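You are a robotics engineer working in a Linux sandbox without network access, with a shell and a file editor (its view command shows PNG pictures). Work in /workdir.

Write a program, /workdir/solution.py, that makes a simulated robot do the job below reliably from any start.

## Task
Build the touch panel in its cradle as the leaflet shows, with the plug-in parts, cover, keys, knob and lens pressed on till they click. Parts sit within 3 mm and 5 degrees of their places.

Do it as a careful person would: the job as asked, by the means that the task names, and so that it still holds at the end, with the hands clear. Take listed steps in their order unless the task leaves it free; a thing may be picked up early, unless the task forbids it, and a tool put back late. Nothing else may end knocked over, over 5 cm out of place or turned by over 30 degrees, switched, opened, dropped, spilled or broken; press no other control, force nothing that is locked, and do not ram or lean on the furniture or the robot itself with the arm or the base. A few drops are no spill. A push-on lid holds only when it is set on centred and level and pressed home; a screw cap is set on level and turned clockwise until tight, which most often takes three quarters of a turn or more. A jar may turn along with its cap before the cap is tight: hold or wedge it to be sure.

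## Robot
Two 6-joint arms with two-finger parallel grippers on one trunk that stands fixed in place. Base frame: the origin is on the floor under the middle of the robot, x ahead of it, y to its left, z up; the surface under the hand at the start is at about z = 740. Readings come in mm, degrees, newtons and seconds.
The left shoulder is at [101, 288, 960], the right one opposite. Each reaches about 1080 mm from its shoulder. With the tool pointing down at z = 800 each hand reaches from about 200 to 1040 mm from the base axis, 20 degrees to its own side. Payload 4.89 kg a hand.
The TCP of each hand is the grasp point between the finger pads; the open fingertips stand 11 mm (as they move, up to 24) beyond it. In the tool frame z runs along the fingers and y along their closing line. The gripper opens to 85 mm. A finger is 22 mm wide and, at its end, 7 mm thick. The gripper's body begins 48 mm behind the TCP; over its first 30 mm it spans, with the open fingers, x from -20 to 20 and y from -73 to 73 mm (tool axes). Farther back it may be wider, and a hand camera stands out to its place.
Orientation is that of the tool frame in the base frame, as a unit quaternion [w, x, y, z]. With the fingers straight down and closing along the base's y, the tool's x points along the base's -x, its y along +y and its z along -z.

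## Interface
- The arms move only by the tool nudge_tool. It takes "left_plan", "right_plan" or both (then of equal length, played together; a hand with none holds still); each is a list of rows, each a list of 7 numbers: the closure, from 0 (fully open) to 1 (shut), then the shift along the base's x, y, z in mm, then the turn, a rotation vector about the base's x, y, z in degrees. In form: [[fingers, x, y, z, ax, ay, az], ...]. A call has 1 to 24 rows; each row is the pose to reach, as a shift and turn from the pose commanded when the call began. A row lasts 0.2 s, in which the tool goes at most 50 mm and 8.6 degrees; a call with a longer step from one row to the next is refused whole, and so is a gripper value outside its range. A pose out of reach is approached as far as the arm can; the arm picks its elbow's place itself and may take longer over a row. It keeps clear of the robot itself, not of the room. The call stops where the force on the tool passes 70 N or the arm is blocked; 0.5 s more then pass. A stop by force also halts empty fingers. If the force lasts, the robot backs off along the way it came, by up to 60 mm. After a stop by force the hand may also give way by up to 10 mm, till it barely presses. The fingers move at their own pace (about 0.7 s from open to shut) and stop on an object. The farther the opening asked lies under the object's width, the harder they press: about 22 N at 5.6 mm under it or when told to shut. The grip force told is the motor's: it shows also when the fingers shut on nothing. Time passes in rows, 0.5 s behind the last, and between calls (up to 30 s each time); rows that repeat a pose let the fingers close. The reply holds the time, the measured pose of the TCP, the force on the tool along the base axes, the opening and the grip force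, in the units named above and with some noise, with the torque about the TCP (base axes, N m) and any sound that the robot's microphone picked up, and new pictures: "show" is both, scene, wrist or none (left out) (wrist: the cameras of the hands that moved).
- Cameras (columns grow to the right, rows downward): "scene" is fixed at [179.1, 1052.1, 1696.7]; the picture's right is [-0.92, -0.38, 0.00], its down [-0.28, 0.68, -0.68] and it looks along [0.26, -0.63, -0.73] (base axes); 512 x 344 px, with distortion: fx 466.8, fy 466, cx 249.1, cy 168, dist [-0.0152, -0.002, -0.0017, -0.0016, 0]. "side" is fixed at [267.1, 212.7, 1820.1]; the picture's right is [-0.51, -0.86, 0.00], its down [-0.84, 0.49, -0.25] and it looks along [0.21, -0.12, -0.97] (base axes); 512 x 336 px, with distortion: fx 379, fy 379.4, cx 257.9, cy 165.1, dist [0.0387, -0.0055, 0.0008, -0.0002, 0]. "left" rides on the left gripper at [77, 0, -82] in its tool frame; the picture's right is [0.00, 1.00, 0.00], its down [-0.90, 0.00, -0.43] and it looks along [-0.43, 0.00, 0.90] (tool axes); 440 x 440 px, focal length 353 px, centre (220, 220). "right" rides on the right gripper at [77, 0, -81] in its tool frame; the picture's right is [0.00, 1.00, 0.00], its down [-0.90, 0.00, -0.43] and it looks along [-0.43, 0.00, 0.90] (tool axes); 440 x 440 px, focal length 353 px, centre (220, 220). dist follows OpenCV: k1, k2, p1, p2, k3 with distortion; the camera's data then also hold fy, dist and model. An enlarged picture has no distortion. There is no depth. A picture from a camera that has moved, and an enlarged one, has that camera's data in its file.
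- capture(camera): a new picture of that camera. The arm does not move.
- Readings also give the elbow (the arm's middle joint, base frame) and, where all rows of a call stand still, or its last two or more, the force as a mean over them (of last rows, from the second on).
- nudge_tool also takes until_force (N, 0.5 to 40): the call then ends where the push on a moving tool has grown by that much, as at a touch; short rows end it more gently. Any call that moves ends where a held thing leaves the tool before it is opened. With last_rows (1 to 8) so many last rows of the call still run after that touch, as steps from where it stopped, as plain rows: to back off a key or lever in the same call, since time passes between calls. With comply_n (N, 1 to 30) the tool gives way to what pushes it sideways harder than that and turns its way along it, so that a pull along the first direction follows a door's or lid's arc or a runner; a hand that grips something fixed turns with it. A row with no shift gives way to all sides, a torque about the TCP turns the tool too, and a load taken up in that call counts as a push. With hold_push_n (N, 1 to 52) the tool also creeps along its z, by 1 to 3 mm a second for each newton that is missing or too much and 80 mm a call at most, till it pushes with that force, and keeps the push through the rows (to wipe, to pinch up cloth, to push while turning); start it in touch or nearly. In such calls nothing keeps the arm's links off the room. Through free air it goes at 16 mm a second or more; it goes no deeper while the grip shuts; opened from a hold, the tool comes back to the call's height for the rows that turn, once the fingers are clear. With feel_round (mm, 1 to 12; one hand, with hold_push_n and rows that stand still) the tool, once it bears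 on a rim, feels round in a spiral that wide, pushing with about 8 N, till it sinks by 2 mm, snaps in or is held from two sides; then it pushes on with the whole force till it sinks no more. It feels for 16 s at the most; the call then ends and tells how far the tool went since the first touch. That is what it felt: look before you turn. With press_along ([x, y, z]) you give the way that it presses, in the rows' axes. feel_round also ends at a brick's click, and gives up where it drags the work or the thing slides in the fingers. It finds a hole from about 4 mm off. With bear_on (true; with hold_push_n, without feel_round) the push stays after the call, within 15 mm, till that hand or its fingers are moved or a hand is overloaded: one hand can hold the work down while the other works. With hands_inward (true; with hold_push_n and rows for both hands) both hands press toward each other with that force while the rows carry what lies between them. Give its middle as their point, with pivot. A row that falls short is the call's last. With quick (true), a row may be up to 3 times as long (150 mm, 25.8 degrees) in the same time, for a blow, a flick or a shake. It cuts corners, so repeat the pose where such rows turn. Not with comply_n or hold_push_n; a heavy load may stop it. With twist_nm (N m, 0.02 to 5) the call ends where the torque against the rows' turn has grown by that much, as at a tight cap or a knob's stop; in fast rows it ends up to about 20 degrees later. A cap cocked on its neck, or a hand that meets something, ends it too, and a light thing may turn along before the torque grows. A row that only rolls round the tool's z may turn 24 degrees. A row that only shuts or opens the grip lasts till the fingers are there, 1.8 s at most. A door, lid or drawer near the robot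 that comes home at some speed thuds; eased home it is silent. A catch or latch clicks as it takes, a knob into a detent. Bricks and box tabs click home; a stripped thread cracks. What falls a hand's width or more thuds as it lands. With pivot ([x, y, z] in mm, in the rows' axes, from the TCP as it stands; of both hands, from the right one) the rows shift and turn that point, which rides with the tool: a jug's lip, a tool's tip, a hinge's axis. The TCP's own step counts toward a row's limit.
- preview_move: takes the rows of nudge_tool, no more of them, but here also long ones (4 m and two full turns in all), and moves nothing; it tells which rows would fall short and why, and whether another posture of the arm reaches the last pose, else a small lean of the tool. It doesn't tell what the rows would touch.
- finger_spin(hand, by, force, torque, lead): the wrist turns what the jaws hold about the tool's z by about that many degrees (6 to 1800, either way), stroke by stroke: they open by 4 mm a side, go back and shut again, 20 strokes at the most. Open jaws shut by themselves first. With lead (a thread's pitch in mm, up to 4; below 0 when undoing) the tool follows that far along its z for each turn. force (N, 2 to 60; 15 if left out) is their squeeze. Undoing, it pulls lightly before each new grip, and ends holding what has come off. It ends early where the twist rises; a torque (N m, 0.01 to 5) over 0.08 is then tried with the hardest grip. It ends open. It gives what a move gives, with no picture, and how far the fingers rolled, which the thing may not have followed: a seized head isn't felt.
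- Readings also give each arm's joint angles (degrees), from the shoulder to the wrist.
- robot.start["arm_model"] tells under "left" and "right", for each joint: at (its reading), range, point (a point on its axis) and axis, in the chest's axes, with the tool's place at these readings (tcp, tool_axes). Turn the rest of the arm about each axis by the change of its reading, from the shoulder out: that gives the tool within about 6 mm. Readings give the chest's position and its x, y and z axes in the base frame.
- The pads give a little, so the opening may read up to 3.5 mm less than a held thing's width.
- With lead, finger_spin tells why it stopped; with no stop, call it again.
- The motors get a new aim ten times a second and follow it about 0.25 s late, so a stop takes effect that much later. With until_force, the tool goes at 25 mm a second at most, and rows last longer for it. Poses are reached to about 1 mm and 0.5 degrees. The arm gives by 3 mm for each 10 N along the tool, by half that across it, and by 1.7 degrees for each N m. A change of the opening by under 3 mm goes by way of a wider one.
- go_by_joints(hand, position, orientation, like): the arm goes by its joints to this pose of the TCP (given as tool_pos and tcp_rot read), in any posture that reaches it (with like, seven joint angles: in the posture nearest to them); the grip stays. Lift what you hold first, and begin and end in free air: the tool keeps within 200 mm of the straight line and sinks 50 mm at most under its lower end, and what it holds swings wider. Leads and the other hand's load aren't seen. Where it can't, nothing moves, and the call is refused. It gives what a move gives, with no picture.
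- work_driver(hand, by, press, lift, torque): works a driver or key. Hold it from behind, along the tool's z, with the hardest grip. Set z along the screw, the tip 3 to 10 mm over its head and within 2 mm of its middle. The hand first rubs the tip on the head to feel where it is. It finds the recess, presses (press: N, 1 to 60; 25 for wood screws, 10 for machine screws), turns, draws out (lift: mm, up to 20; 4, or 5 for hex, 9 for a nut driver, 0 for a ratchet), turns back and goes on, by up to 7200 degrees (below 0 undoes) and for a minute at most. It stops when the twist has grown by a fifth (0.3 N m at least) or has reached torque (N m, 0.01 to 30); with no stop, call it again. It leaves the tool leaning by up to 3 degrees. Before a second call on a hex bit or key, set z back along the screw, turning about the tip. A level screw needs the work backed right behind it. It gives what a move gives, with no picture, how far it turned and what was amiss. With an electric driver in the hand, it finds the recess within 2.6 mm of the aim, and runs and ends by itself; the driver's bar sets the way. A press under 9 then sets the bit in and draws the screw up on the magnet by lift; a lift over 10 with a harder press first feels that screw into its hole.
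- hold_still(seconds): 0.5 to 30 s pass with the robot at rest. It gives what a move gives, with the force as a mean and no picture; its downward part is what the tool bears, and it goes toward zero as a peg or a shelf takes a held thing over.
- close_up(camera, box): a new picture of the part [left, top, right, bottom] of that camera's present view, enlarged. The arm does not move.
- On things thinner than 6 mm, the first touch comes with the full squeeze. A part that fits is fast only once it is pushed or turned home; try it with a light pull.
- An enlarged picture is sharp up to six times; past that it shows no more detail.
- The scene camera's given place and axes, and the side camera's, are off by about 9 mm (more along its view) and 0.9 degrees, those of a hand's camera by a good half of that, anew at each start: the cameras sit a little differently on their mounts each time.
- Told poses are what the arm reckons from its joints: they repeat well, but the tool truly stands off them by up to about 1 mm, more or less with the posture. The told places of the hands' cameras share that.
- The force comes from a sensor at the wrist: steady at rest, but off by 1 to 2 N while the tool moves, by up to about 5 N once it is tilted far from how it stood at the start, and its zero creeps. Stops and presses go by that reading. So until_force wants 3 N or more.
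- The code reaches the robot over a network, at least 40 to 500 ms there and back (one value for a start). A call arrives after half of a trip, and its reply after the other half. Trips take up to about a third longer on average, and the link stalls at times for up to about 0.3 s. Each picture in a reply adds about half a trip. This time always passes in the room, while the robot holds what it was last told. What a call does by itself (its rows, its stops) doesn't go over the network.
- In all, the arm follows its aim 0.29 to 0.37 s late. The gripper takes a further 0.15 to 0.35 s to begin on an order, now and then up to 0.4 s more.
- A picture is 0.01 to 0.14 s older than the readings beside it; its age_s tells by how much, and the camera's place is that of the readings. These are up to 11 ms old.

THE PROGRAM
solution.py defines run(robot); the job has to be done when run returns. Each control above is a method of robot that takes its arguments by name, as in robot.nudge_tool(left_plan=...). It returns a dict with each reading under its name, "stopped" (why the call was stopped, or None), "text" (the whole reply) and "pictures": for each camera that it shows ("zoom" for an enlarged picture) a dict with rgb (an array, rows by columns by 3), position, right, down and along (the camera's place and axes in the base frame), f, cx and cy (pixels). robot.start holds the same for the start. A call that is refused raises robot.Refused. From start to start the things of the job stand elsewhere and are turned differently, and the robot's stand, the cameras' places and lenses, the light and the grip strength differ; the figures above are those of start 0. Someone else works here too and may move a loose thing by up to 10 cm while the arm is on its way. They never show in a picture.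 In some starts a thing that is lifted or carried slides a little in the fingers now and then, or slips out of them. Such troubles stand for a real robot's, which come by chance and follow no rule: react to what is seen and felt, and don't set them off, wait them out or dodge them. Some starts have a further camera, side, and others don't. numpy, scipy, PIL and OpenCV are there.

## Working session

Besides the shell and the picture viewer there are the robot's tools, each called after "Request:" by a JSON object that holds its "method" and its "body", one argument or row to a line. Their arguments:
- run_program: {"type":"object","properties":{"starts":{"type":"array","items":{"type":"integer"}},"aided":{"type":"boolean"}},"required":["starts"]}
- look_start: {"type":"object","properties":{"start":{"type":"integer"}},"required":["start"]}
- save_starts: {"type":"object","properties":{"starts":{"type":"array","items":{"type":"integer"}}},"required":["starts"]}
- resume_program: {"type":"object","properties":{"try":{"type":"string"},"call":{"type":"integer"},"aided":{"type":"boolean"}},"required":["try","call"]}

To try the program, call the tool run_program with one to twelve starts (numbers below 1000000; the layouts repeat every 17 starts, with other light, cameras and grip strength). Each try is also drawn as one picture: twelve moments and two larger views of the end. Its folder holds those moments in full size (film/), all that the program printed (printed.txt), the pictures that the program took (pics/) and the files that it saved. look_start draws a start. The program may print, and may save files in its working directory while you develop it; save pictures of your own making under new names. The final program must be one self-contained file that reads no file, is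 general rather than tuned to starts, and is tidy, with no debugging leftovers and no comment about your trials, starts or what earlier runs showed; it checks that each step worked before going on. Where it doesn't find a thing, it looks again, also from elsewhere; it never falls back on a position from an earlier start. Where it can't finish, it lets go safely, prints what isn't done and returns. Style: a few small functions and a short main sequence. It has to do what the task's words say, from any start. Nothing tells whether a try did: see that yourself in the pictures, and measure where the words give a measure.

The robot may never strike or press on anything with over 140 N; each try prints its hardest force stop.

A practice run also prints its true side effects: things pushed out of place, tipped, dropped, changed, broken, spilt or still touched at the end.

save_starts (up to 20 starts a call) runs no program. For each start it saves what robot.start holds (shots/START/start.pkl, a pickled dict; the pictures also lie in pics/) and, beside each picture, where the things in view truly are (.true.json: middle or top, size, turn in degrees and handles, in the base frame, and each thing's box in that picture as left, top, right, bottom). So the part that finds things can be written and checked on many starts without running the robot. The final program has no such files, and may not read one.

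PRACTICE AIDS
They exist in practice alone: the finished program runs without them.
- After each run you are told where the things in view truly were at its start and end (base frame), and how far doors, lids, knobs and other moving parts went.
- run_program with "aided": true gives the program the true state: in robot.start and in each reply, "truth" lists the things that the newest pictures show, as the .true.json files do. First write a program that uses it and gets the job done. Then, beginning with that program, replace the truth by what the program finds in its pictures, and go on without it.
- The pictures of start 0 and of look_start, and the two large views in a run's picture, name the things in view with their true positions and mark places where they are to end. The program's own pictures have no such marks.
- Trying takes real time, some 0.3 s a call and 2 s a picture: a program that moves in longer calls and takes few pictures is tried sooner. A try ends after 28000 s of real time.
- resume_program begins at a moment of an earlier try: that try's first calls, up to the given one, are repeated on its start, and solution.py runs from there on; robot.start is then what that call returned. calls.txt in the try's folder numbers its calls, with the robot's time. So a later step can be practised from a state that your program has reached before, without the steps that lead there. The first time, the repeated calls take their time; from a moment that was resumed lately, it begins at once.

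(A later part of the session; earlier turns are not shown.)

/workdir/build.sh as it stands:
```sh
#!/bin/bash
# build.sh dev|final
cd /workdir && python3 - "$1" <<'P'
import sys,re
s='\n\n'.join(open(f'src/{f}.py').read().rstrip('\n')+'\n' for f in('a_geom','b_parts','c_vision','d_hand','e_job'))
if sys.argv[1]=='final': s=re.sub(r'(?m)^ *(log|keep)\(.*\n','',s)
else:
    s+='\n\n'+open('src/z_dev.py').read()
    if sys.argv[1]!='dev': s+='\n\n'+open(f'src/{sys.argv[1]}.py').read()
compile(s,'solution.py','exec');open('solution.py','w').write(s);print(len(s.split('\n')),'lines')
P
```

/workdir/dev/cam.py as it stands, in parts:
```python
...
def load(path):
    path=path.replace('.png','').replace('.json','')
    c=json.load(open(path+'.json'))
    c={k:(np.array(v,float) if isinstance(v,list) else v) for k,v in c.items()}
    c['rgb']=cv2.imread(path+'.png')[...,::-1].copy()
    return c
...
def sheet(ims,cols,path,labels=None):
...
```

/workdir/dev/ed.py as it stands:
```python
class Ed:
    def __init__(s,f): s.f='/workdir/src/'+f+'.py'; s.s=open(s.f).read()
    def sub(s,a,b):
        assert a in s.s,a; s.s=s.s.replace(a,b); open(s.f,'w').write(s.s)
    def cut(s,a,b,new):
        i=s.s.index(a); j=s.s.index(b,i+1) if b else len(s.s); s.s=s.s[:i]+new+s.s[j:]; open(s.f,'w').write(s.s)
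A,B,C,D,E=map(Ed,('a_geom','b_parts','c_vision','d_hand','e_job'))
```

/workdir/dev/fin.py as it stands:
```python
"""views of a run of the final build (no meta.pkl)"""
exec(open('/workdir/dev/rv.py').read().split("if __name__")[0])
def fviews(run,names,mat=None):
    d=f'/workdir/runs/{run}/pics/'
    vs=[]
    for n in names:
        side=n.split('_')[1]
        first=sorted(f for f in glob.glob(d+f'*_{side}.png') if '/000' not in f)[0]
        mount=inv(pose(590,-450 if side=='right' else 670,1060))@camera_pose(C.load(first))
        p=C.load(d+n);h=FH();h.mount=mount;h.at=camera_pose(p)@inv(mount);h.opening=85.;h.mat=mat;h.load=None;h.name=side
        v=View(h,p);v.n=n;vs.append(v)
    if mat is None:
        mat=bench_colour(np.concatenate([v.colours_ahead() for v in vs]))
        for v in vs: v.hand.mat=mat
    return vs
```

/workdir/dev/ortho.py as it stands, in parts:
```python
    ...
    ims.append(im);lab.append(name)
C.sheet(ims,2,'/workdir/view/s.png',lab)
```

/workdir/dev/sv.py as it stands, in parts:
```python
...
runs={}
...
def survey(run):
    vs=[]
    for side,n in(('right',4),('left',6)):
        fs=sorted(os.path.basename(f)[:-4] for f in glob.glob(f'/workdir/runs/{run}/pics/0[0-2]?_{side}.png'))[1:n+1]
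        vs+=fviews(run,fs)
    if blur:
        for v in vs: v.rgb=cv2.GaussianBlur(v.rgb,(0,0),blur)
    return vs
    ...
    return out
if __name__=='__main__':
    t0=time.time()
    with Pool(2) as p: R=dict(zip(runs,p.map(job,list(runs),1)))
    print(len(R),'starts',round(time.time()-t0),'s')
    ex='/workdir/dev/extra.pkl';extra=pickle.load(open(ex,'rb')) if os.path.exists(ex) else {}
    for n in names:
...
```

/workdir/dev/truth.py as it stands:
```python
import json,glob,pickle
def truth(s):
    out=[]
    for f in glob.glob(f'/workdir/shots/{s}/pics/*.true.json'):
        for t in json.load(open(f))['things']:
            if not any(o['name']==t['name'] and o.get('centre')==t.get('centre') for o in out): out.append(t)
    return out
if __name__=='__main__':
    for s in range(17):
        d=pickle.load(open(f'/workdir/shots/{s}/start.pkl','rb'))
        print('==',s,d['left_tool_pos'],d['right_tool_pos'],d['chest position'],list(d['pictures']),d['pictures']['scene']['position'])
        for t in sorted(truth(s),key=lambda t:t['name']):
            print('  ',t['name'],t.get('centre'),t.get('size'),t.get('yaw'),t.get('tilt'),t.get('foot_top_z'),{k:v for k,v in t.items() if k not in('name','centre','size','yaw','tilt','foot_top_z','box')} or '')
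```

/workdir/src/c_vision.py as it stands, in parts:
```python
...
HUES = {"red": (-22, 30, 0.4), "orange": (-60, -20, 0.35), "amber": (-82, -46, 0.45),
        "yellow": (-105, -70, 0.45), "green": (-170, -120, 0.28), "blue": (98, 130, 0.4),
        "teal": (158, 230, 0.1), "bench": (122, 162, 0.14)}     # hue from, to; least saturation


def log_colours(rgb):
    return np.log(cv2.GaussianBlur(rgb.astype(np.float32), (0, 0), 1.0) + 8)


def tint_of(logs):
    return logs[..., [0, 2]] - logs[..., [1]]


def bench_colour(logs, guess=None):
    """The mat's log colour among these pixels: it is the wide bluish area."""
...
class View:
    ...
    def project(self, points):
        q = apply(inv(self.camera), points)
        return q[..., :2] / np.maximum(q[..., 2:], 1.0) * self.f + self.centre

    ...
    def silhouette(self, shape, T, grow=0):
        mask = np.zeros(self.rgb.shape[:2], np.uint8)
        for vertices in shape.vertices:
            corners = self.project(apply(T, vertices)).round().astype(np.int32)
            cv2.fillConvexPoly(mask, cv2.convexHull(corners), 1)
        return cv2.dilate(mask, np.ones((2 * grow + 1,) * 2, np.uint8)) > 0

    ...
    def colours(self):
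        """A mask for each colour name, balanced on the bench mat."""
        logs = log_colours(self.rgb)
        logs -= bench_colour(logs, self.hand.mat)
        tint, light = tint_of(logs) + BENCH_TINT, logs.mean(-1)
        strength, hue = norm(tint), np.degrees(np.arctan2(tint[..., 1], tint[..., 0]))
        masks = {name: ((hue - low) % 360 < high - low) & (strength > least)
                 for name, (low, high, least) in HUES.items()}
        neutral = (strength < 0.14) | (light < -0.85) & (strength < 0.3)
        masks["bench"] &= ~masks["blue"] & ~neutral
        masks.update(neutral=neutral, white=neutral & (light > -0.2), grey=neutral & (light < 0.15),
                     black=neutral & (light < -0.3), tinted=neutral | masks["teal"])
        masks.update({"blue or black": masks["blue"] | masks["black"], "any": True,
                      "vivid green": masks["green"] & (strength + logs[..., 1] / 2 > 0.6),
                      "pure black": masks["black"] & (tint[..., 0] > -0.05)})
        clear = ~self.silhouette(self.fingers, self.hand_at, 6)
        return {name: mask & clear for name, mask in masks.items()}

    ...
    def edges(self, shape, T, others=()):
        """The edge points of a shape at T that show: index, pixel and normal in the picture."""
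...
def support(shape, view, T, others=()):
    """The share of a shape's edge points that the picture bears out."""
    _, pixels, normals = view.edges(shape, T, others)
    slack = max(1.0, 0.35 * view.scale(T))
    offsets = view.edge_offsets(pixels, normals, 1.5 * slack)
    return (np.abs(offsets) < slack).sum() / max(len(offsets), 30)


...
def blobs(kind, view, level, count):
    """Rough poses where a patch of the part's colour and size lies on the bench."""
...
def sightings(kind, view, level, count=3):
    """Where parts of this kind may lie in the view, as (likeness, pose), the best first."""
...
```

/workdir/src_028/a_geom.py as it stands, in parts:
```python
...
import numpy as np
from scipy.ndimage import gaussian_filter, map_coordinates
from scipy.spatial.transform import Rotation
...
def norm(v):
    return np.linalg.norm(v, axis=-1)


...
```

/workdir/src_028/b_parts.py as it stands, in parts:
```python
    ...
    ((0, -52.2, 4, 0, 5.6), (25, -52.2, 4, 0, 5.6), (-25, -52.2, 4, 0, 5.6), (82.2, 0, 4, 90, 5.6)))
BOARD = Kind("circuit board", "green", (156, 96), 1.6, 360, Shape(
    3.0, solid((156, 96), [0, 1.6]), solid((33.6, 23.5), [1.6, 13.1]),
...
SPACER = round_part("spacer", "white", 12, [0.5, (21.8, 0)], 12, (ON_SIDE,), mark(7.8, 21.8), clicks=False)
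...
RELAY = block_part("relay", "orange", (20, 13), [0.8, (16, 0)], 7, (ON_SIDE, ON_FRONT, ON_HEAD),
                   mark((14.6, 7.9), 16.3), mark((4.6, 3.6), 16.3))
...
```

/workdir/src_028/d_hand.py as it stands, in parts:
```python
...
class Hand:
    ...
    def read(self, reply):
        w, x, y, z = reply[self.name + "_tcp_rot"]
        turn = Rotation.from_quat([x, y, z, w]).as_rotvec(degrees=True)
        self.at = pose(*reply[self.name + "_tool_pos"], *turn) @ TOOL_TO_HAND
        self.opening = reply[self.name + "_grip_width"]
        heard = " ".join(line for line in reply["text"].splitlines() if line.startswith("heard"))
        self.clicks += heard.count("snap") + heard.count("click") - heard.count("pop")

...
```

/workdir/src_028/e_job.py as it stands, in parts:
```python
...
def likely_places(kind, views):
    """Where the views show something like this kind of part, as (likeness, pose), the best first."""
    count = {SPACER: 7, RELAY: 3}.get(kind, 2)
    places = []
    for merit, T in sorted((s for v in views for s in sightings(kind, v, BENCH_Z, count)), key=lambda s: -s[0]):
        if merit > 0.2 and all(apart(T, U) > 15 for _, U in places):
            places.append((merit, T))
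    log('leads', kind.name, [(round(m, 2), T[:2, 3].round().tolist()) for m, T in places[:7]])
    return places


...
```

```bash
cd /workdir && python3 - <<'P'
exec(open('dev/ed.py').read())
C.sub('''"blue": (98, 130, 0.4),
''','''"blue": (98, 130, 0.4),
        "greenish": (-165, -130, 0.17), "bluish": (98, 122, 0.24),
''')
B.sub('"circuit board", "green"','"circuit board", "greenish"')
C.sub('masks["blue"] | masks["black"]','masks["bluish"] | masks["black"]')
C.sub('''        masks["bench"] &=''','''        dark = grey_opening(light, 7) < -0.3    # with small bright spots left out
        masks["bench"] &=''')
C.sub('black=neutral & (light < -0.3)','black=neutral & dark')
A.sub('gaussian_filter, map_coordinates','gaussian_filter, grey_opening, map_coordinates')
P
python3 dev/sv.py 0 buzzer; python3 dev/sv.py 0.8 buzzer knob
```

```text
36 starts 46 s
buzzer           median 0.94 missed 0 outranked 1/36 max 3 worst [(0.49, 3, 205), (0.58, 0, 208), (0.6, 0, 27), (0.82, 0, 14), (0.84, 0, 13)]
36 starts 60 s
buzzer           median 0.90 missed 0 outranked 1/36 max 3 worst [(0.43, 3, 205), (0.48, 0, 208), (0.56, 0, 27), (0.7, 0, 110), (0.76, 0, 13)]
knob             median 0.95 missed 1 outranked 1/36 max 12 worst [(0, 12, 9), (0.76, 0, 27), (0.76, 0, 206), (0.85, 0, 105), (0.89, 0, 5)]
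```

```bash
cd /workdir && cat > /tmp/a.py <<'P'
import sys;sys.argv=['',0]
exec(open('/workdir/dev/sv.py').read().split("if __name__=='__main__':\n    t0")[0])
extra=pickle.load(open('/workdir/dev/extra.pkl','rb'))
ims=[];lab=[]
for s,n,bl in((205,'buzzer',0),(208,'buzzer',0),(27,'buzzer',0),(9,'knob',0.8),(208,'green key cap',0),(27,'relay',0)):
    blur=bl;vs=survey(runs[s]);k=KINDS[n]
    for P in [t['centre'][:2] for t in truth(s%17) if t['name']==n] or [extra[s%17,n]]:
      for v in vs:
        u=v.project(np.r_[P,748.]).astype(int)
        if u.min()<24 or u.max()>416 or not v.colours['any'][u[1],u[0]]: continue
        bs=blobs(k,v,740,10);rank=[i for i,T in enumerate(bs) if norm(T[:2,3]-P)<22]
        ss=[(m,T) for m,T in sightings(k,v,740,10) if norm(T[:2,3]-P)<22]
        im=v.rgb.copy()
        if ss:
            m,T=ss[0];ins=v.silhouette(k.shape,T)
            print(s,n,v.n,'rank',rank,'merit',round(m,2),'support',round(support(k.shape,v,T),2),'share',v.colours[k.colour][ins].mean().round(2))
            if m>0.7: continue
        else: print(s,n,v.n,'none')
        sl=np.s_[u[1]-24:u[1]+24,u[0]-24:u[0]+24]
        a=cv2.resize(im[sl],(192,192),interpolation=cv2.INTER_NEAREST)
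        if ss:
            for x,y in ((v.edges(k.shape,T)[1]-u+24.5)*4).astype(int).clip(0,191): a[y,x]=255,255,0
        ims+=[a,cv2.resize(np.dstack([v.colours[k.colour][sl],v.colours['white'][sl],v.colours['bench'][sl]]).astype(np.uint8)*255,(192,192),interpolation=cv2.INTER_NEAREST)];lab+=[f'{s} {v.n}','']
C.sheet(ims,8,'/workdir/view/s.png',lab)
P
python3 /tmp/a.py
```

```text
205 buzzer 008_right rank [3] merit 0.48 support 0.72 share 0.43
205 buzzer 011_right rank [0] merit 0.49 support 0.71 share 0.45
208 buzzer 020_left rank [3] merit 0.79 support 0.95 share 0.54
208 buzzer 023_left rank [0] merit 0.58 support 0.74 share 0.51
27 buzzer 017_left rank [0] merit 0.6 support 0.64 share 0.6
27 buzzer 019_left rank [2] merit 0.61 support 0.83 share 0.48
27 buzzer 021_left rank [3] merit 0.42 support 0.67 share 0.45
9 knob 023_left rank [2] merit 0.78 support 0.81 share 0.62
27 relay 024_left rank [0] merit 0.47 support 0.5 share 0.62
27 relay 008_right rank [0] merit 0.75 support 0.75 share 0.74
27 relay 021_left rank [0] merit 0.52 support 0.52 share 0.66
```

View /workdir/view/s.png

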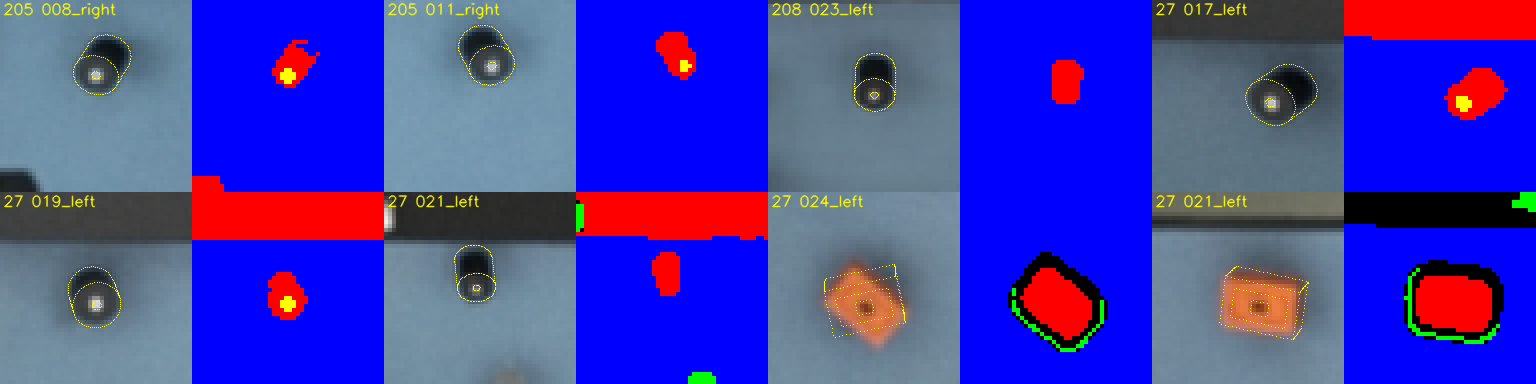

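```bash
cd /workdir && python3 - <<'P'
exec(open('dev/ed.py').read())
C.sub('black=neutral & dark','black=binary_dilation(neutral & dark) & dark')
A.sub('import gaussian_filter,','import binary_dilation, gaussian_filter,')
for X in (D,E):
    if '{SPACER: 7, RELAY: 3}' in X.s: X.sub('{SPACER: 7, RELAY: 3}.get(kind, 2)','7 if kind is SPACER else 4 if kind.small else 2')
P
grep -n "count = 7" src/*.py; python3 dev/sv.py 0 buzzer knob carrier board; python3 dev/sv.py 1.0 buzzer knob
```

```text
src/e_job.py:157:    count = 7 if kind is SPACER else 4 if kind.small else 2
36 starts 295 s
circuit board    median 0.96 missed 0 outranked 0/36 max 0 worst [(0.9, 0, 207), (0.92, 0, 105), (0.94, 0, 4), (0.94, 0, 8), (0.94, 0, 12)]
buzzer           median 0.98 missed 0 outranked 0/36 max 0 worst [(0.7, 0, 205), (0.83, 0, 27), (0.94, 0, 102), (0.95, 0, 208), (0.96, 0, 16)]
display carrier  median 0.91 missed 0 outranked 0/36 max 0 worst [(0.8, 0, 27), (0.81, 0, 102), (0.81, 0, 214), (0.84, 0, 109), (0.85, 0, 205)]
knob             median 0.98 missed 0 outranked 0/36 max 0 worst [(0.79, 0, 27), (0.81, 0, 206), (0.86, 0, 9), (0.89, 0, 105), (0.93, 0, 5)]
36 starts 111 s
buzzer           median 0.94 missed 0 outranked 0/36 max 0 worst [(0.57, 0, 205), (0.63, 0, 27), (0.9, 0, 207), (0.91, 0, 11), (0.91, 0, 14)]
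knob             median 0.94 missed 0 outranked 0/36 max 0 worst [(0.74, 0, 206), (0.78, 0, 27), (0.83, 0, 9), (0.84, 0, 105), (0.89, 0, 5)]
```

Request:
{"method": "save_starts", "body": {
  "starts": [319,320,321,322,323,324,325,326,327,328,329,330,331,332,333,334,335,336,337,338]
}}

```text
shots/319: start.pkl, pics/000_scene.true.json, pics/000_right.true.json, pics/000_left.true.json, pics/000_side.true.json
shots/320: start.pkl, pics/000_scene.true.json, pics/000_right.true.json, pics/000_left.true.json, pics/000_side.true.json
shots/321: start.pkl, pics/000_scene.true.json, pics/000_right.true.json, pics/000_left.true.json, pics/000_side.true.json
shots/322: start.pkl, pics/000_scene.true.json, pics/000_right.true.json, pics/000_left.true.json, pics/000_side.true.json
shots/323: start.pkl, pics/000_scene.true.json, pics/000_right.true.json, pics/000_left.true.json, pics/000_side.true.json
shots/324: start.pkl, pics/000_scene.true.json, pics/000_right.true.json, pics/000_left.true.json, pics/000_side.true.json
shots/325: start.pkl, pics/000_scene.true.json, pics/000_right.true.json, pics/000_left.true.json, pics/000_side.true.json
shots/326: start.pkl, pics/000_scene.true.json, pics/000_right.true.json, pics/000_left.true.json, pics/000_side.true.json
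shots/327: start.pkl, pics/000_scene.true.json, pics/000_right.true.json, pics/000_left.true.json, pics/000_side.true.json
shots/328: start.pkl, pics/000_scene.true.json, pics/000_right.true.json, pics/000_left.true.json, pics/000_side.true.json
shots/329: start.pkl, pics/000_scene.true.json, pics/000_right.true.json, pics/000_left.true.json, pics/000_side.true.json
shots/330: start.pkl, pics/000_scene.true.json, pics/000_right.true.json, pics/000_left.true.json, pics/000_side.true.json
shots/331: start.pkl, pics/000_scene.true.json, pics/000_right.true.json, pics/000_left.true.json, pics/000_side.true.json
shots/332: start.pkl, pics/000_scene.true.json, pics/000_right.true.json, pics/000_left.true.json, pics/000_side.true.json
shots/333: start.pkl, pics/000_scene.true.json, pics/000_right.true.json, pics/000_left.true.json, pics/000_side.true.json
shots/334: start.pkl, pics/000_scene.true.json, pics/000_right.true.json, pics/000_left.true.json, pics/000_side.true.json
shots/335: start.pkl, pics/000_scene.true.json, pics/000_right.true.json, pics/000_left.true.json, pics/000_side.true.json
shots/336: start.pkl, pics/000_scene.true.json, pics/000_right.true.json, pics/000_left.true.json, pics/000_side.true.json
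shots/337: start.pkl, pics/000_scene.true.json, pics/000_right.true.json, pics/000_left.true.json, pics/000_side.true.json
shots/338: start.pkl, pics/000_scene.true.json, pics/000_right.true.json, pics/000_left.true.json, pics/000_side.true.json
```

Request:
{"method": "save_starts", "body": {
  "starts": [339,340,341,342,343,344,345,346,347,348,349,350,351,352,353,354,355,356,357,358]
}}

```text
shots/339: start.pkl, pics/000_scene.true.json, pics/000_right.true.json, pics/000_left.true.json, pics/000_side.true.json
shots/340: start.pkl, pics/000_scene.true.json, pics/000_right.true.json, pics/000_left.true.json, pics/000_side.true.json
shots/341: start.pkl, pics/000_scene.true.json, pics/000_right.true.json, pics/000_left.true.json, pics/000_side.true.json
shots/342: start.pkl, pics/000_scene.true.json, pics/000_right.true.json, pics/000_left.true.json, pics/000_side.true.json
shots/343: start.pkl, pics/000_scene.true.json, pics/000_right.true.json, pics/000_left.true.json, pics/000_side.true.json
shots/344: start.pkl, pics/000_scene.true.json, pics/000_right.true.json, pics/000_left.true.json, pics/000_side.true.json
shots/345: start.pkl, pics/000_scene.true.json, pics/000_right.true.json, pics/000_left.true.json, pics/000_side.true.json
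shots/346: start.pkl, pics/000_scene.true.json, pics/000_right.true.json, pics/000_left.true.json, pics/000_side.true.json
shots/347: start.pkl, pics/000_scene.true.json, pics/000_right.true.json, pics/000_left.true.json, pics/000_side.true.json
shots/348: start.pkl, pics/000_scene.true.json, pics/000_right.true.json, pics/000_left.true.json, pics/000_side.true.json
shots/349: start.pkl, pics/000_scene.true.json, pics/000_right.true.json, pics/000_left.true.json, pics/000_side.true.json
shots/350: start.pkl, pics/000_scene.true.json, pics/000_right.true.json, pics/000_left.true.json, pics/000_side.true.json
shots/351: start.pkl, pics/000_scene.true.json, pics/000_right.true.json, pics/000_left.true.json, pics/000_side.true.json
shots/352: start.pkl, pics/000_scene.true.json, pics/000_right.true.json, pics/000_left.true.json, pics/000_side.true.json
shots/353: start.pkl, pics/000_scene.true.json, pics/000_right.true.json, pics/000_left.true.json, pics/000_side.true.json
shots/354: start.pkl, pics/000_scene.true.json, pics/000_right.true.json, pics/000_left.true.json, pics/000_side.true.json
shots/355: start.pkl, pics/000_scene.true.json, pics/000_right.true.json, pics/000_left.true.json, pics/000_side.true.json
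shots/356: start.pkl, pics/000_scene.true.json, pics/000_right.true.json, pics/000_left.true.json, pics/000_side.true.json
shots/357: start.pkl, pics/000_scene.true.json, pics/000_right.true.json, pics/000_left.true.json, pics/000_side.true.json
shots/358: start.pkl, pics/000_scene.true.json, pics/000_right.true.json, pics/000_left.true.json, pics/000_side.true.json
```

Request:
{"method": "save_starts", "body": {
  "starts": [359,360,361,362,363,364,365,366,367,368,369,370,371,372,373,374,375,376,377,378]
}}

```text
shots/359: start.pkl, pics/000_scene.true.json, pics/000_right.true.json, pics/000_left.true.json, pics/000_side.true.json
shots/360: start.pkl, pics/000_scene.true.json, pics/000_right.true.json, pics/000_left.true.json, pics/000_side.true.json
shots/361: start.pkl, pics/000_scene.true.json, pics/000_right.true.json, pics/000_left.true.json, pics/000_side.true.json
shots/362: start.pkl, pics/000_scene.true.json, pics/000_right.true.json, pics/000_left.true.json, pics/000_side.true.json
shots/363: start.pkl, pics/000_scene.true.json, pics/000_right.true.json, pics/000_left.true.json, pics/000_side.true.json
shots/364: start.pkl, pics/000_scene.true.json, pics/000_right.true.json, pics/000_left.true.json, pics/000_side.true.json
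shots/365: start.pkl, pics/000_scene.true.json, pics/000_right.true.json, pics/000_left.true.json, pics/000_side.true.json
shots/366: start.pkl, pics/000_scene.true.json, pics/000_right.true.json, pics/000_left.true.json, pics/000_side.true.json
shots/367: start.pkl, pics/000_scene.true.json, pics/000_right.true.json, pics/000_left.true.json, pics/000_side.true.json
shots/368: start.pkl, pics/000_scene.true.json, pics/000_right.true.json, pics/000_left.true.json, pics/000_side.true.json
shots/369: start.pkl, pics/000_scene.true.json, pics/000_right.true.json, pics/000_left.true.json, pics/000_side.true.json
shots/370: start.pkl, pics/000_scene.true.json, pics/000_right.true.json, pics/000_left.true.json, pics/000_side.true.json
shots/371: start.pkl, pics/000_scene.true.json, pics/000_right.true.json, pics/000_left.true.json, pics/000_side.true.json
shots/372: start.pkl, pics/000_scene.true.json, pics/000_right.true.json, pics/000_left.true.json, pics/000_side.true.json
shots/373: start.pkl, pics/000_scene.true.json, pics/000_right.true.json, pics/000_left.true.json, pics/000_side.true.json
shots/374: start.pkl, pics/000_scene.true.json, pics/000_right.true.json, pics/000_left.true.json, pics/000_side.true.json
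shots/375: start.pkl, pics/000_scene.true.json, pics/000_right.true.json, pics/000_left.true.json, pics/000_side.true.json
shots/376: start.pkl, pics/000_scene.true.json, pics/000_right.true.json, pics/000_left.true.json, pics/000_side.true.json
shots/377: start.pkl, pics/000_scene.true.json, pics/000_right.true.json, pics/000_left.true.json, pics/000_side.true.json
shots/378: start.pkl, pics/000_scene.true.json, pics/000_right.true.json, pics/000_left.true.json, pics/000_side.true.json
```

Request:
{"method": "save_starts", "body": {
  "starts": [379,380,381,382,383,384,385,386,387,388,389,390,391,392,393,394,395,396,397,398]
}}

```text
shots/379: start.pkl, pics/000_scene.true.json, pics/000_right.true.json, pics/000_left.true.json, pics/000_side.true.json
shots/380: start.pkl, pics/000_scene.true.json, pics/000_right.true.json, pics/000_left.true.json, pics/000_side.true.json
shots/381: start.pkl, pics/000_scene.true.json, pics/000_right.true.json, pics/000_left.true.json, pics/000_side.true.json
shots/382: start.pkl, pics/000_scene.true.json, pics/000_right.true.json, pics/000_left.true.json, pics/000_side.true.json
shots/383: start.pkl, pics/000_scene.true.json, pics/000_right.true.json, pics/000_left.true.json, pics/000_side.true.json
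shots/384: start.pkl, pics/000_scene.true.json, pics/000_right.true.json, pics/000_left.true.json, pics/000_side.true.json
shots/385: start.pkl, pics/000_scene.true.json, pics/000_right.true.json, pics/000_left.true.json, pics/000_side.true.json
shots/386: start.pkl, pics/000_scene.true.json, pics/000_right.true.json, pics/000_left.true.json, pics/000_side.true.json
shots/387: start.pkl, pics/000_scene.true.json, pics/000_right.true.json, pics/000_left.true.json, pics/000_side.true.json
shots/388: start.pkl, pics/000_scene.true.json, pics/000_right.true.json, pics/000_left.true.json, pics/000_side.true.json
shots/389: start.pkl, pics/000_scene.true.json, pics/000_right.true.json, pics/000_left.true.json, pics/000_side.true.json
shots/390: start.pkl, pics/000_scene.true.json, pics/000_right.true.json, pics/000_left.true.json, pics/000_side.true.json
shots/391: start.pkl, pics/000_scene.true.json, pics/000_right.true.json, pics/000_left.true.json, pics/000_side.true.json
shots/392: start.pkl, pics/000_scene.true.json, pics/000_right.true.json, pics/000_left.true.json, pics/000_side.true.json
shots/393: start.pkl, pics/000_scene.true.json, pics/000_right.true.json, pics/000_left.true.json, pics/000_side.true.json
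shots/394: start.pkl, pics/000_scene.true.json, pics/000_right.true.json, pics/000_left.true.json, pics/000_side.true.json
shots/395: start.pkl, pics/000_scene.true.json, pics/000_right.true.json, pics/000_left.true.json, pics/000_side.true.json
shots/396: start.pkl, pics/000_scene.true.json, pics/000_right.true.json, pics/000_left.true.json, pics/000_side.true.json
shots/397: start.pkl, pics/000_scene.true.json, pics/000_right.true.json, pics/000_left.true.json, pics/000_side.true.json
shots/398: start.pkl, pics/000_scene.true.json, pics/000_right.true.json, pics/000_left.true.json, pics/000_side.true.json
```

Request:
{"method": "save_starts", "body": {
  "starts": [399,400,401,402,403,404,405,406,407,408,409,410,411,412,413,414,415,416,417,418]
}}

```text
shots/399: start.pkl, pics/000_scene.true.json, pics/000_right.true.json, pics/000_left.true.json, pics/000_side.true.json
shots/400: start.pkl, pics/000_scene.true.json, pics/000_right.true.json, pics/000_left.true.json, pics/000_side.true.json
shots/401: start.pkl, pics/000_scene.true.json, pics/000_right.true.json, pics/000_left.true.json, pics/000_side.true.json
shots/402: start.pkl, pics/000_scene.true.json, pics/000_right.true.json, pics/000_left.true.json, pics/000_side.true.json
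shots/403: start.pkl, pics/000_scene.true.json, pics/000_right.true.json, pics/000_left.true.json, pics/000_side.true.json
shots/404: start.pkl, pics/000_scene.true.json, pics/000_right.true.json, pics/000_left.true.json, pics/000_side.true.json
shots/405: start.pkl, pics/000_scene.true.json, pics/000_right.true.json, pics/000_left.true.json, pics/000_side.true.json
shots/406: start.pkl, pics/000_scene.true.json, pics/000_right.true.json, pics/000_left.true.json, pics/000_side.true.json
shots/407: start.pkl, pics/000_scene.true.json, pics/000_right.true.json, pics/000_left.true.json, pics/000_side.true.json
shots/408: start.pkl, pics/000_scene.true.json, pics/000_right.true.json, pics/000_left.true.json, pics/000_side.true.json
shots/409: start.pkl, pics/000_scene.true.json, pics/000_right.true.json, pics/000_left.true.json, pics/000_side.true.json
shots/410: start.pkl, pics/000_scene.true.json, pics/000_right.true.json, pics/000_left.true.json, pics/000_side.true.json
shots/411: start.pkl, pics/000_scene.true.json, pics/000_right.true.json, pics/000_left.true.json, pics/000_side.true.json
shots/412: start.pkl, pics/000_scene.true.json, pics/000_right.true.json, pics/000_left.true.json, pics/000_side.true.json
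shots/413: start.pkl, pics/000_scene.true.json, pics/000_right.true.json, pics/000_left.true.json, pics/000_side.true.json
shots/414: start.pkl, pics/000_scene.true.json, pics/000_right.true.json, pics/000_left.true.json, pics/000_side.true.json
shots/415: start.pkl, pics/000_scene.true.json, pics/000_right.true.json, pics/000_left.true.json, pics/000_side.true.json
shots/416: start.pkl, pics/000_scene.true.json, pics/000_right.true.json, pics/000_left.true.json, pics/000_side.true.json
shots/417: start.pkl, pics/000_scene.true.json, pics/000_right.true.json, pics/000_left.true.json, pics/000_side.true.json
shots/418: start.pkl, pics/000_scene.true.json, pics/000_right.true.json, pics/000_left.true.json, pics/000_side.true.json
```

Request:
{"method": "save_starts", "body": {
  "starts": [419,420,421,422,423,424,425,426,427,428,429,430,431,432,433,434,435,436,437,438]
}}

```text
shots/419: start.pkl, pics/000_scene.true.json, pics/000_right.true.json, pics/000_left.true.json, pics/000_side.true.json
shots/420: start.pkl, pics/000_scene.true.json, pics/000_right.true.json, pics/000_left.true.json, pics/000_side.true.json
shots/421: start.pkl, pics/000_scene.true.json, pics/000_right.true.json, pics/000_left.true.json, pics/000_side.true.json
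shots/422: start.pkl, pics/000_scene.true.json, pics/000_right.true.json, pics/000_left.true.json, pics/000_side.true.json
shots/423: start.pkl, pics/000_scene.true.json, pics/000_right.true.json, pics/000_left.true.json, pics/000_side.true.json
shots/424: start.pkl, pics/000_scene.true.json, pics/000_right.true.json, pics/000_left.true.json, pics/000_side.true.json
shots/425: start.pkl, pics/000_scene.true.json, pics/000_right.true.json, pics/000_left.true.json, pics/000_side.true.json
shots/426: start.pkl, pics/000_scene.true.json, pics/000_right.true.json, pics/000_left.true.json, pics/000_side.true.json
shots/427: start.pkl, pics/000_scene.true.json, pics/000_right.true.json, pics/000_left.true.json, pics/000_side.true.json
shots/428: start.pkl, pics/000_scene.true.json, pics/000_right.true.json, pics/000_left.true.json, pics/000_side.true.json
shots/429: start.pkl, pics/000_scene.true.json, pics/000_right.true.json, pics/000_left.true.json, pics/000_side.true.json
shots/430: start.pkl, pics/000_scene.true.json, pics/000_right.true.json, pics/000_left.true.json, pics/000_side.true.json
shots/431: start.pkl, pics/000_scene.true.json, pics/000_right.true.json, pics/000_left.true.json, pics/000_side.true.json
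shots/432: start.pkl, pics/000_scene.true.json, pics/000_right.true.json, pics/000_left.true.json, pics/000_side.true.json
shots/433: start.pkl, pics/000_scene.true.json, pics/000_right.true.json, pics/000_left.true.json, pics/000_side.true.json
shots/434: start.pkl, pics/000_scene.true.json, pics/000_right.true.json, pics/000_left.true.json, pics/000_side.true.json
shots/435: start.pkl, pics/000_scene.true.json, pics/000_right.true.json, pics/000_left.true.json, pics/000_side.true.json
shots/436: start.pkl, pics/000_scene.true.json, pics/000_right.true.json, pics/000_left.true.json, pics/000_side.true.json
shots/437: start.pkl, pics/000_scene.true.json, pics/000_right.true.json, pics/000_left.true.json, pics/000_side.true.json
shots/438: start.pkl, pics/000_scene.true.json, pics/000_right.true.json, pics/000_left.true.json, pics/000_side.true.json
```

```bash
cd /workdir && cat > dev/harsh.py <<'P'
exec(open('/workdir/dev/rv.py').read().split("if __name__")[0])
import os
rows=[];keys=[]
for s in sorted(map(int,os.listdir('shots'))):
    for side in('left','right'):
        rgb=C.load(f'shots/{s}/pics/000_{side}')['rgb'];ref=C.load(f'shots/{s%17}/pics/000_{side}')['rgb']
        g=rgb.astype(np.float32).mean(-1)
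        def grad(sig):
            b=cv2.GaussianBlur(g,(0,0),sig);return np.hypot(cv2.Sobel(b,-1,1,0),cv2.Sobel(b,-1,0,1))
        a,b=grad(0.5),grad(2.0);k=b>np.percentile(b,97)
        sharp=np.percentile(a[k],85)/np.percentile(b[k],85)
        logs=log_colours(rgb);bc=bench_colour(logs);m=cv2.erode(np.uint8(norm(tint_of(logs-bc))<0.07),np.ones((9,9)))>0
        noise=np.median(np.abs(g-cv2.GaussianBlur(g,(0,0),2))[m]) if m.any() else np.nan
        fin=np.median(np.r_[logs[330:420,5:30].reshape(-1,3),logs[330:420,410:435].reshape(-1,3)],0)
        t=tint_of(bc)
        rows.append((sharp,noise,bc.mean(),t[0],t[1],t[1]-t[0],fin.mean(),bc.mean()-fin.mean(),(rgb.min(-1)>250).mean()));keys.append((s,side[0]))
R=np.array(rows);lay=np.array([(s%17)*2+(h=='l') for s,h in keys])
for i,n in enumerate('sharp noise bright R/G B/G sat finger contrast clip'.split()):
    x=R[:,i].copy()
    if n in('sharp',): 
        for l in set(lay): x[lay==l]/=np.median(x[lay==l])
    o=np.argsort(x);o=o[np.isfinite(x[o])]
    f=lambda js:' '.join(f'{keys[j][0]}{keys[j][1]}:{x[j]:.2f}' for j in js)
    print(n,'med',np.nanmedian(x).round(2),'| low',f(o[:6]),'| high',f(o[::-1][:6]),'| 205r',x[keys.index((205,'r'))].round(2))
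P
python3 dev/harsh.py
```

```text
sharp med 1.0 | low 418l:0.75 353l:0.76 436l:0.77 361r:0.78 388r:0.78 431l:0.80 | high 3l:1.37 332l:1.35 330l:1.27 323r:1.27 328l:1.25 362r:1.22 | 205r 0.86
noise med 0.79 | low 7r:0.41 395r:0.43 370r:0.43 390r:0.44 354l:0.44 6r:0.44 | high 353l:1.72 386l:1.64 379l:1.58 302l:1.56 312l:1.55 348l:1.55 | 205r 0.76
bright med 4.89 | low 332l:4.16 400l:4.19 386l:4.38 420l:4.40 12l:4.41 370l:4.43 | high 427l:5.23 303l:5.22 383r:5.21 409r:5.18 347r:5.18 399l:5.17 | 205r 5.03
R/G med -0.18 | low 328r:-0.41 6r:-0.36 408r:-0.36 321r:-0.27 14l:-0.27 337l:-0.27 | high 12l:0.03 332l:0.01 420l:0.00 369l:-0.00 403l:-0.00 386l:-0.01 | 205r -0.24
B/G med 0.12 | low 403l:-0.04 332l:-0.04 12l:-0.04 374l:-0.02 386l:-0.00 420l:-0.00 | high 328r:0.24 408r:0.23 378l:0.23 14l:0.21 321r:0.20 14r:0.19 | 205r 0.13
sat med 0.31 | low 12l:-0.07 332l:-0.05 403l:-0.04 420l:-0.00 369l:0.00 386l:0.01 | high 328r:0.65 408r:0.59 6r:0.55 14l:0.48 321r:0.47 383r:0.45 | 205r 0.37
finger med 3.83 | low 352l:3.36 334l:3.37 417l:3.39 393r:3.42 402l:3.51 368l:3.52 | high 394l:4.73 405r:4.63 429l:4.57 345r:4.54 349r:4.52 326l:4.48 | 205r 3.87
contrast med 1.08 | low 429l:0.16 332l:0.24 326l:0.28 394l:0.30 349r:0.32 349l:0.36 | high 315l:1.35 319l:1.34 393r:1.34 427r:1.33 336l:1.32 393l:1.30 | 205r 1.16
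clip med 0.0 | low 438r:0.00 0r:0.00 1l:0.00 1r:0.00 435l:0.00 434r:0.00 | high 383l:0.09 427l:0.07 399l:0.06 347r:0.04 409r:0.04 369l:0.03 | 205r 0.0
```

```bash
cd /workdir && cat > /tmp/a.py <<'P'
import sys;sys.path.insert(0,'dev');import cam as C,cv2
ks='418l 353l 436l 361r 388r 332l 400l 386l 420l 427l 303l 383r 383l 409r 328r 408r 378l 321r 369l 403l 379l'.split()
C.sheet([cv2.resize(C.load(f"shots/{k[:-1]}/pics/000_{'left' if k[-1]=='l' else 'right'}")['rgb'],(220,220),interpolation=cv2.INTER_AREA) for k in ks],7,'view/s.png',ks)
print([(k,int(k[:-1])%17) for k in ks])
P
python3 /tmp/a.py; ./build.sh dev
```

```text
[('418l', 10), ('353l', 13), ('436l', 11), ('361r', 4), ('388r', 14), ('332l', 9), ('400l', 9), ('386l', 12), ('420l', 12), ('427l', 2), ('303l', 14), ('383r', 9), ('383l', 9), ('409r', 1), ('328r', 5), ('408r', 0), ('378l', 4), ('321r', 15), ('369l', 12), ('403l', 12), ('379l', 5)]
1630 lines
```

View /workdir/view/s.png

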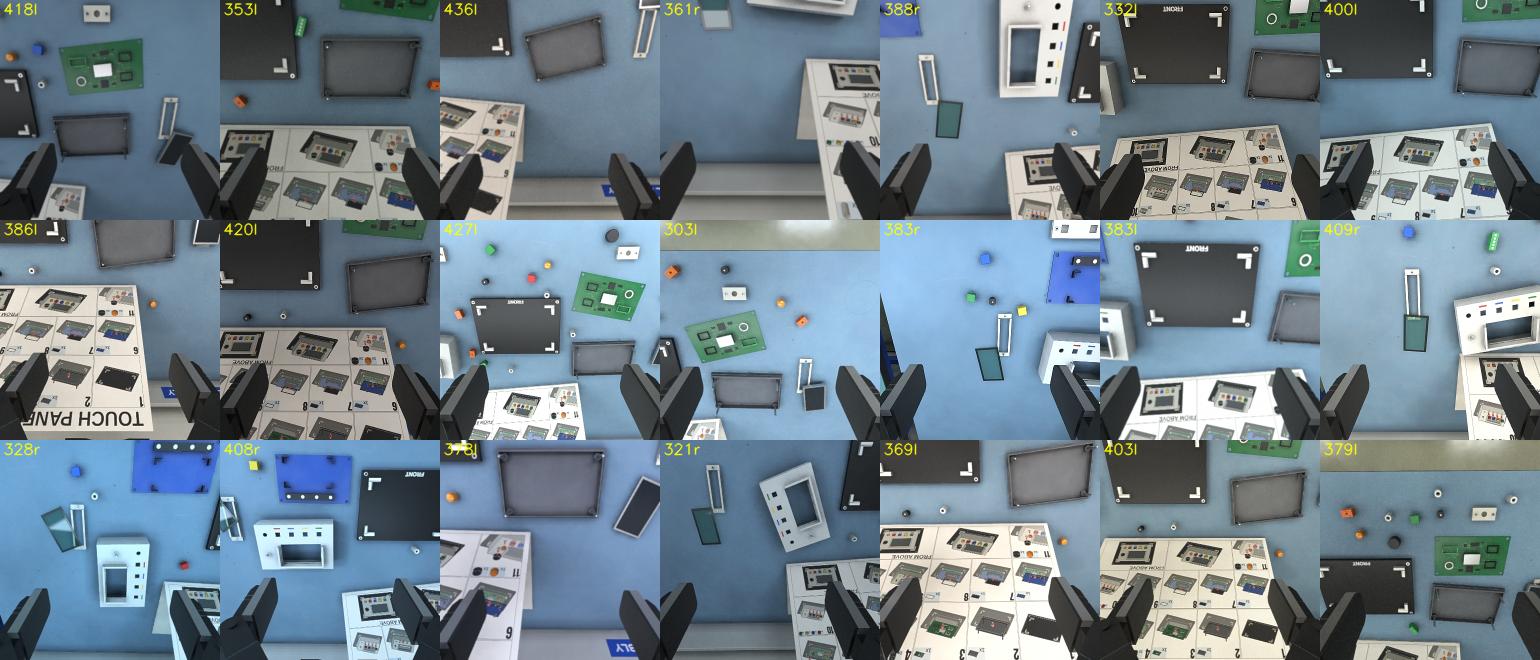

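Request:
{"method": "run_program", "body": {
  "starts": [205,418,353,361,436,427,383,328,378,321,369,388]
}}

```text
start 205: the program ran to its end; ended at 1140 s after 653 calls; force stops 0; side effects: none; picture: runs/036_start205/film.png
truly, at the start (base frame, mm): back shell middle [703.0, 249.0, 761.0], turned -113.0 degrees; circuit board middle [515.0, 222.0, 747.0], turned -83.0 degrees; spacer middle [590.0, -242.0, 751.0], turned -37.0 degrees; spacer middle [455.0, 12.0, 751.0], turned -98.0 degrees; spacer middle [722.0, 95.0, 751.0], turned -63.0 degrees; spacer middle [469.0, 71.0, 751.0], turned -177.0 degrees; display carrier middle [431.0, -438.0, 746.0], turned 87.0 degrees; display module middle [641.0, 405.0, 751.0], turned -5.0 degrees; cover glass middle [726.0, -398.0, 746.0], turned -5.0 degrees; relay middle [604.0, 125.0, 748.0], turned -6.0 degrees; relay middle [409.0, 184.0, 748.0], turned 122.0 degrees; terminal block middle [541.0, -254.0, 748.0], turned 174.0 degrees; buzzer middle [480.0, -320.0, 747.0], turned 96.0 degrees; front cover middle [689.0, -222.0, 768.0], turned -79.0 degrees; green key cap middle [415.0, 37.0, 748.0], turned -179.0 degrees; yellow key cap middle [500.0, -171.0, 748.0], turned 85.0 degrees
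truly, at the end (base frame, mm): back shell middle [610.0, 1.0, 771.0], turned -90.0 degrees; circuit board middle [609.0, 1.0, 767.0], turned -90.0 degrees; spacer middle [652.0, -71.0, 773.0], turned -36.0 degrees; spacer middle [568.0, 73.0, 773.0], turned -98.0 degrees; spacer middle [652.0, 73.0, 773.0], turned -93.0 degrees; spacer middle [567.0, -71.0, 773.0], turned 155.0 degrees; display carrier middle [610.0, 0.0, 790.0], turned -90.0 degrees; display module middle [624.0, 12.0, 790.0], turned -90.0 degrees; cover glass middle [624.0, 13.0, 795.0], turned 90.0 degrees; relay middle [628.0, 45.0, 770.0], turned 91.0 degrees; terminal block middle [590.0, -45.0, 770.0], turned -90.0 degrees; buzzer middle [628.0, -45.0, 769.0], turned -174.0 degrees; front cover middle [610.0, 0.0, 786.0], turned -90.0 degrees; green key cap middle [576.0, 54.0, 804.0], turned -180.0 degrees; yellow key cap middle [576.0, 24.0, 804.0], turned 90.0 degrees; blue key cap middle [577.0, -6.0, 804.0], turned 0.0 degrees
41 1116s] held [([0.0, -0.0, 0.0, 0.0, 0.0, 0.0], 0.78), ([0.0, -0.0, 0.0, 0.0, 0.0, 0.0], 0.77)]
[641 1116s] host [-0.21  0.19  0.    0.   -0.   -0.  ] 0.27 12
[645 1123s] settled [-0.5   0.36 16.77 -0.04 -0.25  0.07]
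[646 1128s]    >> heard: snap
[646 1128s] down 5 [-0.2   0.06  0.57  0.13 -0.09  0.07] 1
[652 1134s] CHECK knob [-0.2   0.32 -0.51  0.03 -0.04  0.  ] 0.97 0.97
The touch panel is built.
[652 1134s] RESULT 0 0
[653 1140s] real 1333 cpu 136
================================================================================================================================================================================================================================================================================================================================================================================================================================================================================================================================================================================================================================================================================================================================================================================================================================================================================================================================================================================================================================================================================================================================================================================================================================================================================================================================================================================================================================================================================================================================================================================================================================================================================================================================================================================================================================================================================================================================================================================================================================================================================
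[652] RESULT 0 0
[653] real 1333 cpu 136

start 418: the program ran to its end; ended at 1148 s after 652 calls; force stops 0; side effects: none; picture: runs/036_start418/film.png
truly, at the start (base frame, mm): back shell middle [635.0, 434.0, 761.0], turned -87.0 degrees; circuit board middle [480.0, 459.0, 747.0], turned -84.0 degrees; spacer middle [493.0, 43.0, 751.0], turned -125.0 degrees; spacer middle [506.0, 341.0, 751.0], turned 151.0 degrees; spacer middle [385.0, 283.0, 751.0], turned 42.0 degrees; spacer middle [719.0, 182.0, 751.0], turned -63.0 degrees; display carrier middle [445.0, -184.0, 746.0], turned 75.0 degrees; display module middle [670.0, 627.0, 748.0], turned -18.0 degrees; cover glass middle [597.0, -201.0, 749.0], turned 1.0 degrees; relay middle [345.0, 392.0, 748.0], turned 50.0 degrees; relay middle [328.0, 34.0, 748.0], turned 84.0 degrees; terminal block middle [713.0, 87.0, 748.0], turned 73.0 degrees; buzzer middle [655.0, 164.0, 747.0], turned 161.0 degrees; front cover middle [617.0, -61.0, 768.0], turned -100.0 degrees; green key cap middle [433.0, 102.0, 748.0], turned 35.0 degrees; yellow key cap middle [444.0, 1.0, 748.0], turned 172.0 degrees
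truly, at the end (base frame, mm): back shell middle [560.0, 200.0, 771.0], turned -90.0 degrees; circuit board middle [561.0, 201.0, 767.0], turned -90.0 degrees; spacer middle [603.0, 128.0, 773.0], turned -111.0 degrees; spacer middle [518.0, 272.0, 773.0], turned 152.0 degrees; spacer middle [519.0, 128.0, 773.0], turned 87.0 degrees; spacer middle [603.0, 272.0, 773.0], turned -19.0 degrees; display carrier middle [561.0, 200.0, 790.0], turned -90.0 degrees; display module middle [575.0, 212.0, 790.0], turned -90.0 degrees; cover glass middle [575.0, 212.0, 795.0], turned 90.0 degrees; relay middle [542.0, 245.0, 770.0], turned -90.0 degrees; relay middle [580.0, 245.0, 770.0], turned -90.0 degrees; terminal block middle [542.0, 155.0, 770.0], turned 90.0 degrees; buzzer middle [580.0, 155.0, 769.0], turned 162.0 degrees; front cover middle [560.0, 200.0, 786.0], turned -90.0 degrees; green key cap middle [527.0, 254.0, 804.0], turned 0.0 degrees; yellow key cap middle [527.0, 224.0, 804.0], turned 180.0 degrees
 1128s] held [([0.0, 0.0, 0.1, -0.0, -0.0, 0.0], 0.91), ([0.0, 0.0, 0.1, -0.0, -0.0, 0.0], 0.91)]
[643 1128s] host [ 0.22  0.3  -0.   -0.    0.   -0.  ] 0.37 12
[644 1130s] settled [-0.26  0.12 15.2   0.06  0.05 -0.13]
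[645 1135s]    >> heard: snap
[645 1135s] down 5 [ 0.04  0.32  0.1  -0.1  -0.27  0.03] 1
[651 1143s] CHECK knob [ 0.4   0.44 -0.5  -0.1  -0.06  0.  ] 0.94 0.94
The touch panel is built.
[651 1143s] RESULT 0 0
[652 1148s] real 1404 cpu 150
================================================================================================================================================================================================================================================================================================================================================================================================================================================================================================================================================================================================================================================================================================================================================================================================================================================================================================================================================================================================================================================================================================================================================================================================================================================================================================================================================================================================================================================================================================================================================================================================================================================================================================================================================================================================================================================================================================================================================================================================================================================================================
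[651] RESULT 0 0
[652] real 1404 cpu 150

start 353: the program ran to its end; ended at 1415 s after 650 calls; force stops 0; side effects: none; picture: runs/036_start353/film.png
truly, at the start (base frame, mm): back shell middle [720.0, 335.0, 761.0], turned -90.0 degrees; circuit board middle [585.0, 364.0, 747.0], turned -96.0 degrees; spacer middle [436.0, 164.0, 751.0], turned 101.0 degrees; spacer middle [512.0, -99.0, 751.0], turned -156.0 degrees; spacer middle [523.0, 114.0, 751.0], turned -123.0 degrees; spacer middle [594.0, -313.0, 751.0], turned 156.0 degrees; display carrier middle [618.0, -144.0, 746.0], turned -96.0 degrees; display module middle [642.0, 508.0, 751.0], turned -7.0 degrees; cover glass middle [772.0, -303.0, 746.0], turned -23.0 degrees; relay middle [747.0, 462.0, 748.0], turned -95.0 degrees; relay middle [781.0, 94.0, 748.0], turned 31.0 degrees; terminal block middle [651.0, 221.0, 748.0], turned -18.0 degrees; buzzer middle [530.0, 64.0, 747.0], turned -142.0 degrees; front cover middle [786.0, -126.0, 768.0], turned 62.0 degrees; green key cap middle [451.0, 16.0, 748.0], turned 43.0 degrees; yellow key cap middle [530.0, 14.0, 748.0], turned 141.0 degrees
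truly, at the end (base frame, mm): back shell middle [660.0, 100.0, 771.0], turned -90.0 degrees; circuit board middle [661.0, 99.0, 767.0], turned -90.0 degrees; spacer middle [703.0, 172.0, 773.0], turned 174.0 degrees; spacer middle [619.0, 27.0, 773.0], turned -81.0 degrees; spacer middle [619.0, 172.0, 773.0], turned -122.0 degrees; spacer middle [702.0, 27.0, 773.0], turned 156.0 degrees; display carrier middle [660.0, 100.0, 790.0], turned -90.0 degrees; display module middle [674.0, 111.0, 790.0], turned -90.0 degrees; cover glass middle [674.0, 111.0, 795.0], turned 90.0 degrees; relay middle [680.0, 143.0, 770.0], turned -90.0 degrees; relay middle [642.0, 143.0, 770.0], turned -90.0 degrees; terminal block middle [642.0, 53.0, 770.0], turned -90.0 degrees; buzzer middle [680.0, 53.0, 769.0], turned -142.0 degrees; front cover middle [660.0, 100.0, 786.0], turned -90.0 degrees; green key cap middle [627.0, 154.0, 804.0], turned 90.0 degrees; yellow key cap middle [627.0, 124.0, 804.0], turned 90.0 degrees
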